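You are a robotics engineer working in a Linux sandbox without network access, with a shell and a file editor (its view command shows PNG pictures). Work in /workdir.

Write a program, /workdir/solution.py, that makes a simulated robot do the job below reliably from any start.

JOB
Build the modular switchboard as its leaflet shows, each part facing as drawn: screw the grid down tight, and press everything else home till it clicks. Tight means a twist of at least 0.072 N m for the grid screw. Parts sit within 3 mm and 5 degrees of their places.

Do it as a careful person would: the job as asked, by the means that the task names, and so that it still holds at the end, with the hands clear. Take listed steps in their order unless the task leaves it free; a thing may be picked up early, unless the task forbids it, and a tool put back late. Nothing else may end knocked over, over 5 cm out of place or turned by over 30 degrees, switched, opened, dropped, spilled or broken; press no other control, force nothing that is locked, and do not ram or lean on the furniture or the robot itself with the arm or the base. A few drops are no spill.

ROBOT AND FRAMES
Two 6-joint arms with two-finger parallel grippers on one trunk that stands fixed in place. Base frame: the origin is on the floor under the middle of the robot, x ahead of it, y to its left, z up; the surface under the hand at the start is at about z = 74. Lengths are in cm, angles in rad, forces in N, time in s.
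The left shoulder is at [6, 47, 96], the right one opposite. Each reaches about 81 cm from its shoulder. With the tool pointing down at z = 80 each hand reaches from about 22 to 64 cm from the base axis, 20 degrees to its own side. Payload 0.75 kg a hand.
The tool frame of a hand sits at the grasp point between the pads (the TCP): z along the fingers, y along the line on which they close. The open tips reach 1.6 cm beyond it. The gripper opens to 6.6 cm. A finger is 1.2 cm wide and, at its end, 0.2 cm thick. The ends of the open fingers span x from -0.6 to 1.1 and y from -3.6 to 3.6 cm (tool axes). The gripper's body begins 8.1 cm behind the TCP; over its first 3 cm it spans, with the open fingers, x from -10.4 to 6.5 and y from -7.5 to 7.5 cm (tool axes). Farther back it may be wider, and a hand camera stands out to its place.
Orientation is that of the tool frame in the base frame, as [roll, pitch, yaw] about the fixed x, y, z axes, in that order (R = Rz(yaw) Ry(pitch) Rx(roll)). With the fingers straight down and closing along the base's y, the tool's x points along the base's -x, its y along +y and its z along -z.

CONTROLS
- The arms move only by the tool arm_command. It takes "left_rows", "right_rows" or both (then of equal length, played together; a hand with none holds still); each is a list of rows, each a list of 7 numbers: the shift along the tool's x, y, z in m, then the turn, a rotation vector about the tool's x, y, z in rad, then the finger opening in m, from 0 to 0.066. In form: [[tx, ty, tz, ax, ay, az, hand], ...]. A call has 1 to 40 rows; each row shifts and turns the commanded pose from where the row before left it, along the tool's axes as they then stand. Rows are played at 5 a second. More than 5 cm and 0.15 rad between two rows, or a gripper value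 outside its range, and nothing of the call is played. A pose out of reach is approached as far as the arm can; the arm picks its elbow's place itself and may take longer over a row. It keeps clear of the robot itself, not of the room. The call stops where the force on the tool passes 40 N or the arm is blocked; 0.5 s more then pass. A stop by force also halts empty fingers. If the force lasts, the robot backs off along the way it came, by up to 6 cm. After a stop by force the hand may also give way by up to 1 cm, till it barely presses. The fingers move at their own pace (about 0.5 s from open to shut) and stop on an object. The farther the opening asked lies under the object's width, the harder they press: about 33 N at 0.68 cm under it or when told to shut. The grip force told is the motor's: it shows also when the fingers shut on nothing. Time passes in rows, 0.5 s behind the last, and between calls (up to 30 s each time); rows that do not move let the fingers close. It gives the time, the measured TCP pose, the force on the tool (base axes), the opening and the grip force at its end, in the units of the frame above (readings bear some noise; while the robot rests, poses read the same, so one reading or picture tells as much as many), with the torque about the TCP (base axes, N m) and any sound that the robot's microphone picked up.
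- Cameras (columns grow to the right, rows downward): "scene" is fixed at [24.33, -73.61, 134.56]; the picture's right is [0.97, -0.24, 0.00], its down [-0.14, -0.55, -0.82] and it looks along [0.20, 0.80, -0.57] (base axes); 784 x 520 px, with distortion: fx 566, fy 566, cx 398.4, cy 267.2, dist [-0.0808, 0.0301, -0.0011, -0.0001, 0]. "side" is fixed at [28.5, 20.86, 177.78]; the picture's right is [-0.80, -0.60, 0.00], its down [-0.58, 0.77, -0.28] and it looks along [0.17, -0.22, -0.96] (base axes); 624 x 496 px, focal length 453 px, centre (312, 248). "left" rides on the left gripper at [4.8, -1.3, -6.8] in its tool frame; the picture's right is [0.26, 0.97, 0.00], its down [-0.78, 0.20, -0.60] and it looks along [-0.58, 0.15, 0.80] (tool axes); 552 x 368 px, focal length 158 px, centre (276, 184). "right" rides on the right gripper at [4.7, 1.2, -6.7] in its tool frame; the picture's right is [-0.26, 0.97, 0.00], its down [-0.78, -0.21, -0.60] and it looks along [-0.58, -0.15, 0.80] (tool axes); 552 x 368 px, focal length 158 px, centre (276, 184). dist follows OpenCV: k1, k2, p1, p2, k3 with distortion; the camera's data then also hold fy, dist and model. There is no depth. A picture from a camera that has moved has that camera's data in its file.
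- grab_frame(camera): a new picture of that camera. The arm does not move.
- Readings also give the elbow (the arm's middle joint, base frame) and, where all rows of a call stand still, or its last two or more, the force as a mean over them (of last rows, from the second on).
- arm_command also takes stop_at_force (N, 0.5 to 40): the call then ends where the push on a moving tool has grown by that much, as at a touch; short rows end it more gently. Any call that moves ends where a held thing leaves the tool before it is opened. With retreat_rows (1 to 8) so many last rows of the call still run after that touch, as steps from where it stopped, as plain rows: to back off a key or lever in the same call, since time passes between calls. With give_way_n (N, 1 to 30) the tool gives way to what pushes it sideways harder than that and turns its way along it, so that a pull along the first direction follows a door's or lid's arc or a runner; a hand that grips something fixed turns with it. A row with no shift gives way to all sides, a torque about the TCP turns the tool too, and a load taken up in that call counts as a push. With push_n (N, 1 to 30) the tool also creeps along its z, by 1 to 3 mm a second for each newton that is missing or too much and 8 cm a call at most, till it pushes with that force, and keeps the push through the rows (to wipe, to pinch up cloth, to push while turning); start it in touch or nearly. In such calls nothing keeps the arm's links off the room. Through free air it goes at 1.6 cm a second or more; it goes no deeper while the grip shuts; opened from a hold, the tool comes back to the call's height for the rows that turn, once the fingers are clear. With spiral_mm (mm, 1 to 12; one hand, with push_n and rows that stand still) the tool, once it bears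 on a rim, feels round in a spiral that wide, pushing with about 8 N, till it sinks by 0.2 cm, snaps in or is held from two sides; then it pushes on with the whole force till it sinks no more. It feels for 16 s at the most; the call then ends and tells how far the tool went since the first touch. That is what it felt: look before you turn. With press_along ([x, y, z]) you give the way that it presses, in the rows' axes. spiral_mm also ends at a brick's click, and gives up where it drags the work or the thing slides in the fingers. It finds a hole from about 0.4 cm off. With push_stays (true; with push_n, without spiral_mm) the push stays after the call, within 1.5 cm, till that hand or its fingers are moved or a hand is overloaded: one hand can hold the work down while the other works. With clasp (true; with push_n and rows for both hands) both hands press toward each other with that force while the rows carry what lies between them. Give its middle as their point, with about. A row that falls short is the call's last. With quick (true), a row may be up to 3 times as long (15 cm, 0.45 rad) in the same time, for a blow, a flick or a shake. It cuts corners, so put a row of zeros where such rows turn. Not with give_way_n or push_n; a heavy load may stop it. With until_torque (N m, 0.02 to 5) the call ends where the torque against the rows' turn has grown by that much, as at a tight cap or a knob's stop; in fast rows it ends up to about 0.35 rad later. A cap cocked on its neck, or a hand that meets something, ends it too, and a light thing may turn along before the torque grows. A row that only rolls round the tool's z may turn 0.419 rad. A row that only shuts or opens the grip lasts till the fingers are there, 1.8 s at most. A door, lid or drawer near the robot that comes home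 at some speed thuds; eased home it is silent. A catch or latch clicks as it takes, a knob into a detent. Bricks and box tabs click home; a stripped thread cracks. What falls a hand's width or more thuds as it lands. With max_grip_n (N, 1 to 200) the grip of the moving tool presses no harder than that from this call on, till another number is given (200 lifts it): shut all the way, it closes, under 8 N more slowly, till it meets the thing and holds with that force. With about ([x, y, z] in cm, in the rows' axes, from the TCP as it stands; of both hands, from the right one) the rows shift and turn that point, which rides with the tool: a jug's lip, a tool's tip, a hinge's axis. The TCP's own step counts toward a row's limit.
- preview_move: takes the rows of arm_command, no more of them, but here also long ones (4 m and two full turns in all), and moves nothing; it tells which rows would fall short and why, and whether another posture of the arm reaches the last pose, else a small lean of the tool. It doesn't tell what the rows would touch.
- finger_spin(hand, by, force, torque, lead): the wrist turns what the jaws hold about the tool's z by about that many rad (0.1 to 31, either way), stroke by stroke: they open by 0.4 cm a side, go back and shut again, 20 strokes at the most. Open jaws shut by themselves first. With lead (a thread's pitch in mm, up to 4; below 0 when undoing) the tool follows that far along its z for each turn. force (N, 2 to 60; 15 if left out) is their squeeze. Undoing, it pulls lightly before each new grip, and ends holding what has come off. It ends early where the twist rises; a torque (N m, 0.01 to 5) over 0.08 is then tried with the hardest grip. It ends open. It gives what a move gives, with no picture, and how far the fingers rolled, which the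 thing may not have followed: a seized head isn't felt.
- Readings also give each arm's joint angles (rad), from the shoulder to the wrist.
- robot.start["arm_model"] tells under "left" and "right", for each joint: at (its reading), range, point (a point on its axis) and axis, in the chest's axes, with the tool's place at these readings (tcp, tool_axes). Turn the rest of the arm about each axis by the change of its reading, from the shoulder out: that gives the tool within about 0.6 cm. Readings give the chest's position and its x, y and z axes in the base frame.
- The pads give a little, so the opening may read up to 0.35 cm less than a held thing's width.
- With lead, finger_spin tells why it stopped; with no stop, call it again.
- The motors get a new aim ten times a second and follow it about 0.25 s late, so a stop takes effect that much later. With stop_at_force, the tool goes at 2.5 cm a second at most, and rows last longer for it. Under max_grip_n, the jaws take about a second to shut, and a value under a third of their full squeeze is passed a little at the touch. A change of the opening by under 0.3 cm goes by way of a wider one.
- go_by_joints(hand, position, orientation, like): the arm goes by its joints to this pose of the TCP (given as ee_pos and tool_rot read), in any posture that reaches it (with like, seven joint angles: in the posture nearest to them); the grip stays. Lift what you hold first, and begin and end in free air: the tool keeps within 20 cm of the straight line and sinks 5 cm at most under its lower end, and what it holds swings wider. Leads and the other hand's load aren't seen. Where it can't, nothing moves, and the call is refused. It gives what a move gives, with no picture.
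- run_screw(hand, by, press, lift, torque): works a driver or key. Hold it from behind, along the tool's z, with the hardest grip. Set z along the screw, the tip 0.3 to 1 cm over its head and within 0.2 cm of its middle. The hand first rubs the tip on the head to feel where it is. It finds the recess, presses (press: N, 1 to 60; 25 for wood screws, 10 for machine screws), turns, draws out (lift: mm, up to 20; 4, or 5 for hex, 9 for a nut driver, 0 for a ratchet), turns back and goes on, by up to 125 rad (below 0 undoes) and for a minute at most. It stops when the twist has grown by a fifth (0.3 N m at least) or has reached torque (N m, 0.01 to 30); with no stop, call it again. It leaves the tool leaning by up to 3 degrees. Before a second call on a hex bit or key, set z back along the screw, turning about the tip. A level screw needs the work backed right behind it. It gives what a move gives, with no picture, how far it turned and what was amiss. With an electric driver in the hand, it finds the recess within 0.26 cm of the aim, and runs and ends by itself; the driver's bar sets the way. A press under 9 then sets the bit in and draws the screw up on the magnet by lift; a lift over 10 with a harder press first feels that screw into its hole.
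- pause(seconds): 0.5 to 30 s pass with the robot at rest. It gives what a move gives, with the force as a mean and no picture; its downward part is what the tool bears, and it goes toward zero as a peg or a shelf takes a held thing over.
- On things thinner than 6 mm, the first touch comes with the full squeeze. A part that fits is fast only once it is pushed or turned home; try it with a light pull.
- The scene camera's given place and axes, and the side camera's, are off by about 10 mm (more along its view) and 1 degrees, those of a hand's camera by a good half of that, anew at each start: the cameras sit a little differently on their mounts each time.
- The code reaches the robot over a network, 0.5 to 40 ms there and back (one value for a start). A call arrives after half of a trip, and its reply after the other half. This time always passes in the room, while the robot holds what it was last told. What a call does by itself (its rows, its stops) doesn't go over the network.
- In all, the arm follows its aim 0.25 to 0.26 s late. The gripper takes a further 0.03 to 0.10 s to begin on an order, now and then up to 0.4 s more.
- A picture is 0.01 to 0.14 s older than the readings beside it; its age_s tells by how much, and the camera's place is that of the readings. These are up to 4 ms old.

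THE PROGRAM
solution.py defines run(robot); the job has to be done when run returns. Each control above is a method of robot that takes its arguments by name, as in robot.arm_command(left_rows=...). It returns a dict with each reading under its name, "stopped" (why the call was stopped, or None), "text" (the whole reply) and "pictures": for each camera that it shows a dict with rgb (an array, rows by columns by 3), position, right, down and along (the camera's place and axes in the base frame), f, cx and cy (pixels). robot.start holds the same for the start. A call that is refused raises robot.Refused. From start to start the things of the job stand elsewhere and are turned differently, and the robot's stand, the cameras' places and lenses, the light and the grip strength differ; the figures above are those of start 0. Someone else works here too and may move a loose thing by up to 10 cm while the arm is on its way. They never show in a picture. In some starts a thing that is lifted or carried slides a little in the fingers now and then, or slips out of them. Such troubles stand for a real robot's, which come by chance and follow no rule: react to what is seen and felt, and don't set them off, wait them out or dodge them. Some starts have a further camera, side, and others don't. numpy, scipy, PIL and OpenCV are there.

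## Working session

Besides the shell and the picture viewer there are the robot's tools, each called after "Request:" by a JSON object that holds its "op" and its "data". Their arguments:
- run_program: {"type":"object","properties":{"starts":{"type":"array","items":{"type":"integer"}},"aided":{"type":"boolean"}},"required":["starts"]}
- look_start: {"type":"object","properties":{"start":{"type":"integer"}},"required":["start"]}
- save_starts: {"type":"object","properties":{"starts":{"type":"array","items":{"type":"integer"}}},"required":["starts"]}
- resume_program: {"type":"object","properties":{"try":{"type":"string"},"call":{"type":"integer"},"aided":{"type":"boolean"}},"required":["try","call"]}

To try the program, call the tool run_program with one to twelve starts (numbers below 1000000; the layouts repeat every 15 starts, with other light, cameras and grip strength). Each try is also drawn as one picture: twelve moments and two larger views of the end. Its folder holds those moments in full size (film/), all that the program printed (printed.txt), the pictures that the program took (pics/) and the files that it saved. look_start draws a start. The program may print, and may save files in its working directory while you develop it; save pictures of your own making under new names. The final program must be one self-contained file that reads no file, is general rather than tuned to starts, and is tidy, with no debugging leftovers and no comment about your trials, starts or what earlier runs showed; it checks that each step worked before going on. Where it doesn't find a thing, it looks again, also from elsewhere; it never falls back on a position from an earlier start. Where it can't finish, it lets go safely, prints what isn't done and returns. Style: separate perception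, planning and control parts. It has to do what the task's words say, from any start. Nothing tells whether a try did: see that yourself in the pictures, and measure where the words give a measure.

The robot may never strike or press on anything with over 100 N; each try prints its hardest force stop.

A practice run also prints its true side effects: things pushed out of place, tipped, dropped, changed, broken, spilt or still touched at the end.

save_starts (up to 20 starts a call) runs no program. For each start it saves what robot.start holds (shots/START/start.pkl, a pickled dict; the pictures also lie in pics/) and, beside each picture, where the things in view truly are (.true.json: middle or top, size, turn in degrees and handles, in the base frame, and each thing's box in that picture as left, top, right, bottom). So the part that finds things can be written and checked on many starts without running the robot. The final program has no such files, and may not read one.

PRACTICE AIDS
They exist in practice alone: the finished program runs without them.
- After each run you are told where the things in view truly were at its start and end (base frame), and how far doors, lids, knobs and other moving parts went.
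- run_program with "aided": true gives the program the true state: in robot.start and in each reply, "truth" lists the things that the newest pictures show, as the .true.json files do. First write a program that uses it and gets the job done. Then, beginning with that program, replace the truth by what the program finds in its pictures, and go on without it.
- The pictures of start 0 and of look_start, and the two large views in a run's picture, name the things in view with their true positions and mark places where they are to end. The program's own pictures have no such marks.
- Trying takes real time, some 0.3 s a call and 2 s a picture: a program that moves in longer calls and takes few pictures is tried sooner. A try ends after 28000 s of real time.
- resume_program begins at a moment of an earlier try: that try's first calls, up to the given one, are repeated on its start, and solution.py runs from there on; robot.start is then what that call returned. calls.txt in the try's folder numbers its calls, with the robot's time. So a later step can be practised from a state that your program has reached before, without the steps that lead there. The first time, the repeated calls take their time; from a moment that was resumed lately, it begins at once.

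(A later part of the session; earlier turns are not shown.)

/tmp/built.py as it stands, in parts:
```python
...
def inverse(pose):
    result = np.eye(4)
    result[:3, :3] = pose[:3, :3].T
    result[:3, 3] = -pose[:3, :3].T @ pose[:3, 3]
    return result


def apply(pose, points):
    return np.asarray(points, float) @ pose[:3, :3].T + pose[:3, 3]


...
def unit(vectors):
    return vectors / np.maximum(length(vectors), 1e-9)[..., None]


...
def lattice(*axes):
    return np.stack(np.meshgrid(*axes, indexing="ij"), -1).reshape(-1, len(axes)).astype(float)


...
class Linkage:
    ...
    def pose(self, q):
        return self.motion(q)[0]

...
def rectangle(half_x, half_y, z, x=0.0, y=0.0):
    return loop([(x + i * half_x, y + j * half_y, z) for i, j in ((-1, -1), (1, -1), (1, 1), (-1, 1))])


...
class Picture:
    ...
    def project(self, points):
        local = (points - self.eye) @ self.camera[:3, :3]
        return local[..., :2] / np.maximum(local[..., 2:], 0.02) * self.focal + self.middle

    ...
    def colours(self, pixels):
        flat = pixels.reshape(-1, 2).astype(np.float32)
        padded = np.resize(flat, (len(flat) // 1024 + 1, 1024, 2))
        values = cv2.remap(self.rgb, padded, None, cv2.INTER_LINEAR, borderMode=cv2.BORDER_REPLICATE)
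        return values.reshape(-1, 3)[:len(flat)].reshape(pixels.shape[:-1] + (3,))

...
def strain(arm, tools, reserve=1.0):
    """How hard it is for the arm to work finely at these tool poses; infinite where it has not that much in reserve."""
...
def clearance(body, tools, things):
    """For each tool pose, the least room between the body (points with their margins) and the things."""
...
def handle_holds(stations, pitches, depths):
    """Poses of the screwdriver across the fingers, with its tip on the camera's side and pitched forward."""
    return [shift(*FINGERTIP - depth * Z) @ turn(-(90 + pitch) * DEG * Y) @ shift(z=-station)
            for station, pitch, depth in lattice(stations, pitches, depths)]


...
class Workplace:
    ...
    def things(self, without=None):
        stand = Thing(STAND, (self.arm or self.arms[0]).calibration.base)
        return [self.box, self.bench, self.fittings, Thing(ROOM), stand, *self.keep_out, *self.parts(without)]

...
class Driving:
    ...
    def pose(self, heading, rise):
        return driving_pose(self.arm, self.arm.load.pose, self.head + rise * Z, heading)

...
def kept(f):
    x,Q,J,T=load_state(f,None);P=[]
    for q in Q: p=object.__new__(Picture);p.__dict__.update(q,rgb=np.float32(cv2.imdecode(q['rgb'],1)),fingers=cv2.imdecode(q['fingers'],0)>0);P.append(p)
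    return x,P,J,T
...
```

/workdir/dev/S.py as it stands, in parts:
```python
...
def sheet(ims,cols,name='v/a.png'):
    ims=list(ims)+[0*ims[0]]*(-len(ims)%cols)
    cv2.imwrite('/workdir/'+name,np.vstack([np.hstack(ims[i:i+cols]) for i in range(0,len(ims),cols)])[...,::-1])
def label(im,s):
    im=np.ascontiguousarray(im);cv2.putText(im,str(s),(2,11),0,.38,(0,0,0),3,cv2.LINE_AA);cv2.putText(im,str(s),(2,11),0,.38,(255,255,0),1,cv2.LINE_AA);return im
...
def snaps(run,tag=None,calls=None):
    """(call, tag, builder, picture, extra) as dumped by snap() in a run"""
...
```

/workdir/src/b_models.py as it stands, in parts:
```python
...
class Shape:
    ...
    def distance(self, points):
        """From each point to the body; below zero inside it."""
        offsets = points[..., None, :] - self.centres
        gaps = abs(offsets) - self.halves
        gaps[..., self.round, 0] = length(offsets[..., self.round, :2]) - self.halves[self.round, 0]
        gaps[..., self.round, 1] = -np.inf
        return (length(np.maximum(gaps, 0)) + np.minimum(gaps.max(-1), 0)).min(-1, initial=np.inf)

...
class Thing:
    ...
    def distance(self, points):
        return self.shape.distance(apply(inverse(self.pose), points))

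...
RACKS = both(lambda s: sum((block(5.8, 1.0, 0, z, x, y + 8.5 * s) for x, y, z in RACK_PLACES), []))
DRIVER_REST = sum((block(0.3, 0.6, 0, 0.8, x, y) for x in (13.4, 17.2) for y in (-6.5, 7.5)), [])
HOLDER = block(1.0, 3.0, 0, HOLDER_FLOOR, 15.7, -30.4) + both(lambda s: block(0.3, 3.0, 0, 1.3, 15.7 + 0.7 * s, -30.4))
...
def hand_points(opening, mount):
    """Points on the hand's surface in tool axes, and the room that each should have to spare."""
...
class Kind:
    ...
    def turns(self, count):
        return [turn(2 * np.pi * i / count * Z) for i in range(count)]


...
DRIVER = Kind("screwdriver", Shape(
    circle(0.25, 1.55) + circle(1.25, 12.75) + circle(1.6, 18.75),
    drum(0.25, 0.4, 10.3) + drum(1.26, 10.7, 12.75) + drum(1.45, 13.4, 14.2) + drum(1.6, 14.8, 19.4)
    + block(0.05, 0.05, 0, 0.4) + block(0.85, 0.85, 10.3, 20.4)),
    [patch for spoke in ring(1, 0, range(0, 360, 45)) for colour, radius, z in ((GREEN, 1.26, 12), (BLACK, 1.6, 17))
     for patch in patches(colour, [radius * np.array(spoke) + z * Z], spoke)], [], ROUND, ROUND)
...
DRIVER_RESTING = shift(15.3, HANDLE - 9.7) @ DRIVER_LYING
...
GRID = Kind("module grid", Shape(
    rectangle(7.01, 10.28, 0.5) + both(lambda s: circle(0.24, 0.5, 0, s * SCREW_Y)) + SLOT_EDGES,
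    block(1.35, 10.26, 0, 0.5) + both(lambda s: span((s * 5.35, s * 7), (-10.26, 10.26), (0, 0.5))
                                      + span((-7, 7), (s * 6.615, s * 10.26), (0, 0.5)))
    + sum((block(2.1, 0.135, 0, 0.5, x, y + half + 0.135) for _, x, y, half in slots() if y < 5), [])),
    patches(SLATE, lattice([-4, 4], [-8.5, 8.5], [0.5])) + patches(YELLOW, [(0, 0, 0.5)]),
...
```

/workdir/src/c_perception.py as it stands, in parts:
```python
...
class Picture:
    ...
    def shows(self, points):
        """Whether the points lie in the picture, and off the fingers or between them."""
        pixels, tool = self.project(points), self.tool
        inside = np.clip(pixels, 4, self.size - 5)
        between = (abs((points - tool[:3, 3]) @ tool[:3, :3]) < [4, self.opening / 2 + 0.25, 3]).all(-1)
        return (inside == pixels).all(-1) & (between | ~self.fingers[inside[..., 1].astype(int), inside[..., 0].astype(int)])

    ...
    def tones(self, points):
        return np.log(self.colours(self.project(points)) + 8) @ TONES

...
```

```bash
cd /workdir && cat > /tmp/a.py <<'EOF'
from dev.S import *
import dev.S as S,re;S._SAY[0]=''
ims=[]
def boxedges(x,y,hx,hy,z): return np.array([[x+a*hx,y+b*hy,c] for a in(-1,1) for b in (-1,1) for c in (0,z)])
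for f in ['runs/063_start0/id200.pkl','runs/063_start14/id202.pkl','runs/063_start8/id190.pkl','runs/063_start8/id269.pkl']:
    x,P,J,T=kept(f)
    for p in P:
        xs,ys=np.arange(18.5,12,-.05),np.arange(-10,12,.05)
        g=lattice(xs,ys,[0.8]).reshape(len(xs),len(ys),3);im=np.uint8(np.clip(p.colours(p.project(g)),0,255)).copy();im=np.uint8(255*(im/255.)**.7)
        for cx in (13.4,17.2):
            for cy in(-6.5,7.5): cv2.rectangle(im,(int((cy-.6+10)/.05),int((18.5-cx-.3)/.05)),(int((cy+.6+10)/.05),int((18.5-cx+.3)/.05)),(0,255,255),1)
        ims.append(label(im,str(np.round(p.eye))))
sheet(ims,3)
EOF
python3 - < /tmp/a.py
```

```text
(no output)
```

View /workdir/v/a.png

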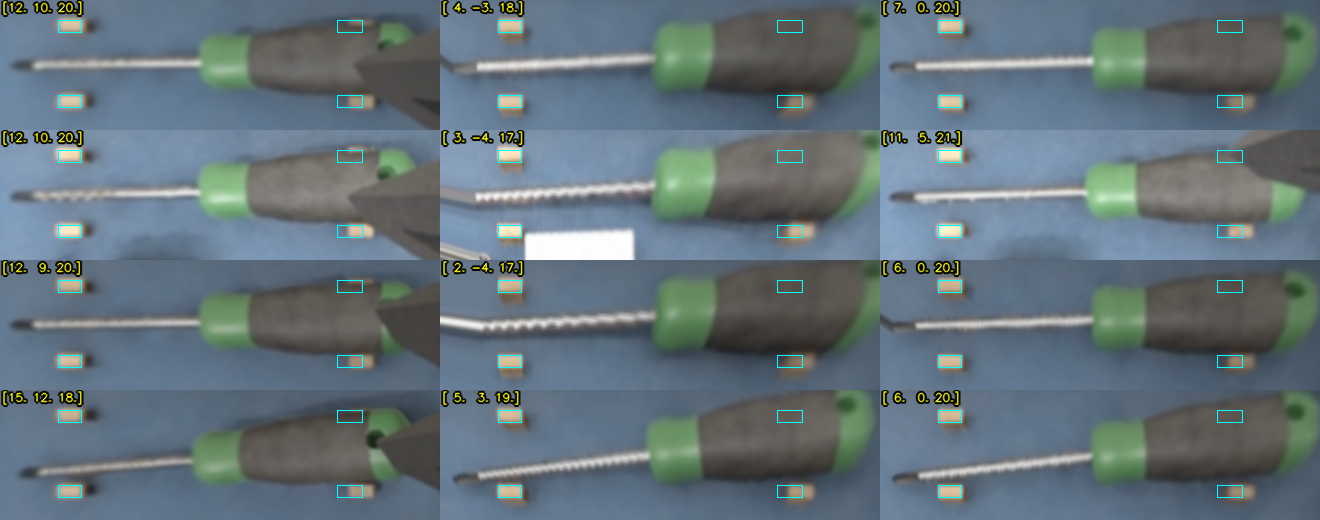

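```bash
cd /workdir && sed -i 's/for y in (-6.5, 7.5)), \[\])/for y in (-6.5, 8.07)), [])/' src/b_models.py && cat > /tmp/a.py <<'EOF'
from dev.t23 import *
import dev.S as S;S._SAY[0]=''
home=DRIVER_RESTING;spun=home@np.array(DRIVER.turns(180))
for run in ('057_start45','057_start59','051_start10'):
    J=st(run,1);arm=J.arms[0];J.loose=[p for p in J.loose if p.kind not in (GRID,DRIVER)];th=J.things();print(run)
    body=hand_points(3.2+.9,arm.calibration.mount)
    for p in (0,10,20,25,30,35,40):
        row=[]
        for s in (15.5,16,16.5,17,17.5,19.2):
            best='-';why=''
            for d in (1.2,1.05,.9,.75,.6,.45,.3,.15,0):
                h=handle_holds([s],[p],[d])[0]
                T=spun@inverse(h);T=T[np.isfinite(strain(arm,T))&(T[:,2,2]<-.4)]
                if len(T):
                    r=clearance(body,T,th);t=T[r.argmax()]
                    if r.max()>-.05: best=f'{d}/r{np.degrees(np.arcsin(t[2,1])):.0f}';break
                    c=[x.distance(apply(t,body[0]))-body[1] for x in th];k=np.argmin([x.min() for x in c]);why=f' {k}@{body[0][c[k].argmin()][2]:.0f}'
            row.append(best+why)
        print(' ',p,row)
EOF
python3 - < /tmp/a.py
```

```text
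057_start45
  0 ['-', '-', '-', '- 0@-8', '- 0@-8', '- 0@-4']
  10 ['- 0@-8', '- 0@-8', '- 0@-6', '- 0@-4', '- 0@-4', '- 0@-4']
  20 ['- 0@-6', '- 0@-4', '- 0@-8', '- 0@-8', '- 0@-4', '0.6/r-26 1@2']
  25 ['- 0@-6', '- 0@-6', '- 0@-4', '- 0@-4', '- 0@-4', '0.6/r-24 1@2']
  30 ['- 0@-6', '- 0@-6', '- 2@1', '- 2@2', '- 2@2', '0.6/r-24 1@2']
  35 ['- 0@-6', '- 0@-6', '- 2@1', '- 2@2', '- 2@2', '0.6/r-22 1@2']
  40 ['- 5@-10', '- 0@-8', '- 5@-10', '- 0@-6', '- 5@-10', '- 5@-10']
057_start59
  0 ['- 0@-4', '- 0@-4', '- 0@-4', '- 2@2', '- 2@2', '0.75/r-24 1@2']
  10 ['0.45/r-24 1@2', '0.6/r-24 1@2', '0.6/r-22 1@2', '- 2@2', '0/r-18 2@2', '1.05/r-16 1@2']
  20 ['0.6/r-18 1@2', '0.75/r-18 1@2', '0.75/r-16 2@1', '0/r-14 2@2', '0.15/r-12 2@2', '1.05/r-12 1@2']
  25 ['0.75/r-16 1@2', '0.9/r-14 1@2', '0.75/r-14 2@1', '0.15/r-12 2@2', '0.15/r-10 2@2', '1.05/r-12 2@2']
  30 ['0.75/r-14 1@2', '0.75/r-12 1@2', '0.75/r-12 2@1', '0.15/r-10 2@2', '0.15/r-10 2@2', '0.9/r-16 2@2']
  35 ['0.75/r-14 3@-8', '0.75/r-14 1@2', '0.75/r-12 2@1', '0/r-12 2@2', '0/r-12 2@2', '0.9/r-18 2@2']
  40 ['- 5@-10', '- 5@-10', '- 5@-10', '- 5@-10', '- 5@-10', '- 3@-8']
051_start10
  0 ['- 0@-4', '- 0@-4', '0.45/r-28 0@-6', '- 2@2', '- 2@2', '0.9/r-20 1@2']
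  10 ['0.6/r-20 1@2', '0.75/r-18 1@2', '0.75/r-16 1@2', '0.15/r-14 2@2', '0.15/r-14 2@2', '1.2/r-10']
  20 ['0.9/r-12 1@2', '1.05/r-10 1@2', '1.05/r-10 1@2', '0.3/r-8 2@2', '0.45/r-6 2@2', '1.2/r-8']
  25 ['0.9/r-10 1@2', '1.05/r-10 1@2', '0.9/r-10 2@1', '0.3/r-6 2@2', '0.3/r-6 3@-8', '1.05/r-12 2@2']
  30 ['0.9/r-12 1@2', '0.9/r-12 1@2', '0.75/r-12 2@1', '0.15/r-10 2@2', '0.15/r-10 2@2', '0.9/r-16 2@2']
  35 ['0.75/r-14 3@-8', '0.75/r-14 1@2', '0.75/r-12 2@1', '0/r-12 2@2', '0/r-12 2@2', '0.9/r-18 2@2']
  40 ['- 5@-10', '- 5@-10', '- 5@-10', '- 3@-8', '- 3@-8', '0/r-14 3@-8']
```

```bash
cd /workdir && sed -n '/^def colour_miss/,/^def /p' src/c_perception.py; sed -n '/def mat_tone/,/^$/p;/def tones/,/^$/p' src/c_perception.py;  cat > /tmp/a.py <<'EOF'
from dev.S import *
import dev.S as S,re;S._SAY[0]=''
sp=np.array(DRIVER.patches)
def tone(p,x):
    pts=apply(x.pose,sp[:,:3]);n=sp[:,3:6]@x.pose[:3,:3].T;ok=((unit(p.eye-pts)*n).sum(1)>.4)&p.shows(pts);t=p.tones(pts)-p.mat_tone
    return [np.median(t[k::2][ok[k::2]],0) for k in(0,1)]+[p.mat_tone]
for f in ['runs/063_start0/id351.pkl','runs/063_start14/id376.pkl','runs/063_start8/id190.pkl']:
    x,P,J,T=kept(f)
    for p in P: print(*tone(p,x))
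for run in ('063_start0','063_start8','063_start14','063_start10','057_start50'):
    for k,(i,t,J,p,x) in enumerate(s for s in snaps(run,'confirm') if s[4].kind is DRIVER):
        if k in(0,1,8,9): print(run,i,*tone(p,x))
EOF
python3 - < /tmp/a.py
```

```text
def colour_miss(pictures, part, others):
    """How badly the colours of the part's patches match the pictures, from 0 to 1."""
    spots = np.array(part.kind.patches)
    points, normals = apply(part.pose, spots[:, :3]), spots[:, 3:6] @ part.pose[:3, :3].T
    upright = 1 - np.maximum(normals[:, 2:], 0)
    expected, tolerance = spots[:, 6:9] - upright * [0.9, 0, 0], spots[:, 9:] + upright * [0.3, 0.1, 0.02]
    misses, weights = np.zeros(len(spots)), np.zeros(len(spots))
    for picture in pictures:
        sight = picture.eye - points
        weight = picture.shows(points) * np.maximum((unit(sight) * normals).sum(1) - 0.3, 0) * (20 / length(sight)) ** 3
        weight *= ~picture.blocked(points + 0.05 * normals, [part, *others])
        errors = picture.tones(points) - picture.mat_tone - expected
        hand_shadow = np.interp(length(sight).mean(), [9, 18], [0.9, 0.1])
        errors[:, 0] -= np.clip(weight @ errors[:, 0] / (weight.sum() + 1e-9), -hand_shadow, 0.1)
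        squares = ((errors / tolerance) ** 2).sum(1)
        misses, weights = misses + weight * squares / (squares + 4), weights + weight
    counts = np.minimum(weights, 0.5 * weights.max()) * (1 - 0.7 * upright[:, 0])
    return float(counts @ (misses / (weights + 1e-9)) / counts.sum()) if counts.any() else 1.0


def rocker_evidence(pictures, part, others):
    def tones(self, points):
        return np.log(self.colours(self.project(points)) + 8) @ TONES

    def mat_tone(self):
        points = lattice(np.arange(MAT_X[0] + 0.7, MAT_X[1]), np.arange(MAT_Y[0] + 0.5, MAT_Y[1]), [0])
        points = points[self.shows(points)]
        points = points[~self.blocked(points, [Thing(BOX)], 0.3)]
        tones = self.tones(points[np.argsort(length(points - self.eye))])
        tones = tones[tones[:, 1] < -0.15][:300]
        return np.median(tones, 0) if len(tones) > 10 else np.array([4.4, -0.35, 0.01])

[0.26 0.47 0.37] [-0.12  0.52 -0.  ] [ 4.38 -0.47  0.01]
[0.42 0.43 0.3 ] [ 0.1   0.5  -0.01] [ 4.2  -0.45  0.02]
[0.34 0.46 0.36] [-0.12  0.54 -0.  ] [ 4.36 -0.46  0.02]
[0.12 0.43 0.43] [-0.41  0.57 -0.01] [ 4.81 -0.43  0.01]
[0.39 0.41 0.36] [0.02 0.48 0.  ] [ 4.48 -0.4   0.01]
[0.35 0.45 0.35] [-0.02  0.52 -0.01] [ 4.67 -0.43  0.01]
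[0.1  0.48 0.43] [-0.22  0.55  0.01] [ 4.36 -0.42  0.01]
[0.15 0.42 0.43] [-0.26  0.54 -0.  ] [ 4.29 -0.39  0.01]
[0.2  0.44 0.43] [-0.19  0.57  0.  ] [ 4.25 -0.42  0.01]
063_start0 174 [0.44 0.45 0.41] [ 0.12  0.55 -0.01] [ 4.13 -0.47  0.02]
063_start0 177 [0.44 0.46 0.4 ] [ 0.09  0.5  -0.01] [ 4.15 -0.46  0.02]
063_start0 285 [0.06 0.48 0.42] [-0.41  0.57 -0.  ] [ 4.5  -0.49  0.02]
063_start0 288 [0.02 0.49 0.43] [-0.63  0.58  0.  ] [ 4.61 -0.48  0.02]
063_start8 171 [0.44 0.42 0.42] [0.04 0.51 0.  ] [ 4.06 -0.4   0.01]
063_start8 193 [0.33 0.45 0.42] [ 0.    0.53 -0.  ] [ 4.18 -0.42  0.01]
063_start14 177 [0.24 0.44 0.43] [-0.06  0.53 -0.01] [ 4.47 -0.41  0.01]
063_start14 181 [0.27 0.44 0.41] [-0.01  0.51 -0.02] [ 4.44 -0.42  0.01]
063_start14 281 [-0.08  0.48  0.42] [-0.59  0.57 -0.01] [ 4.82 -0.45  0.01]
063_start14 284 [-0.11  0.47  0.42] [-0.32  0.55  0.  ] [ 4.78 -0.45  0.01]
063_start10 169 [0.22 0.46 0.44] [-0.03  0.55 -0.  ] [ 4.06 -0.41 -0.01]
063_start10 172 [0.3  0.46 0.41] [ 0.01  0.52 -0.01] [ 4.05 -0.39 -0.01]
063_start10 228 [0.42 0.43 0.28] [-0.02  0.54  0.  ] [ 4.04 -0.41 -0.01]
063_start10 232 [0.26 0.43 0.45] [-0.    0.53 -0.  ] [ 4.12 -0.4  -0.01]
057_start50 488 [0.32 0.45 0.44] [-0.21  0.55 -0.02] [ 4.12 -0.3   0.01]
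057_start50 491 [0.32 0.42 0.45] [-0.45  0.53  0.02] [ 4.22 -0.28  0.01]
```

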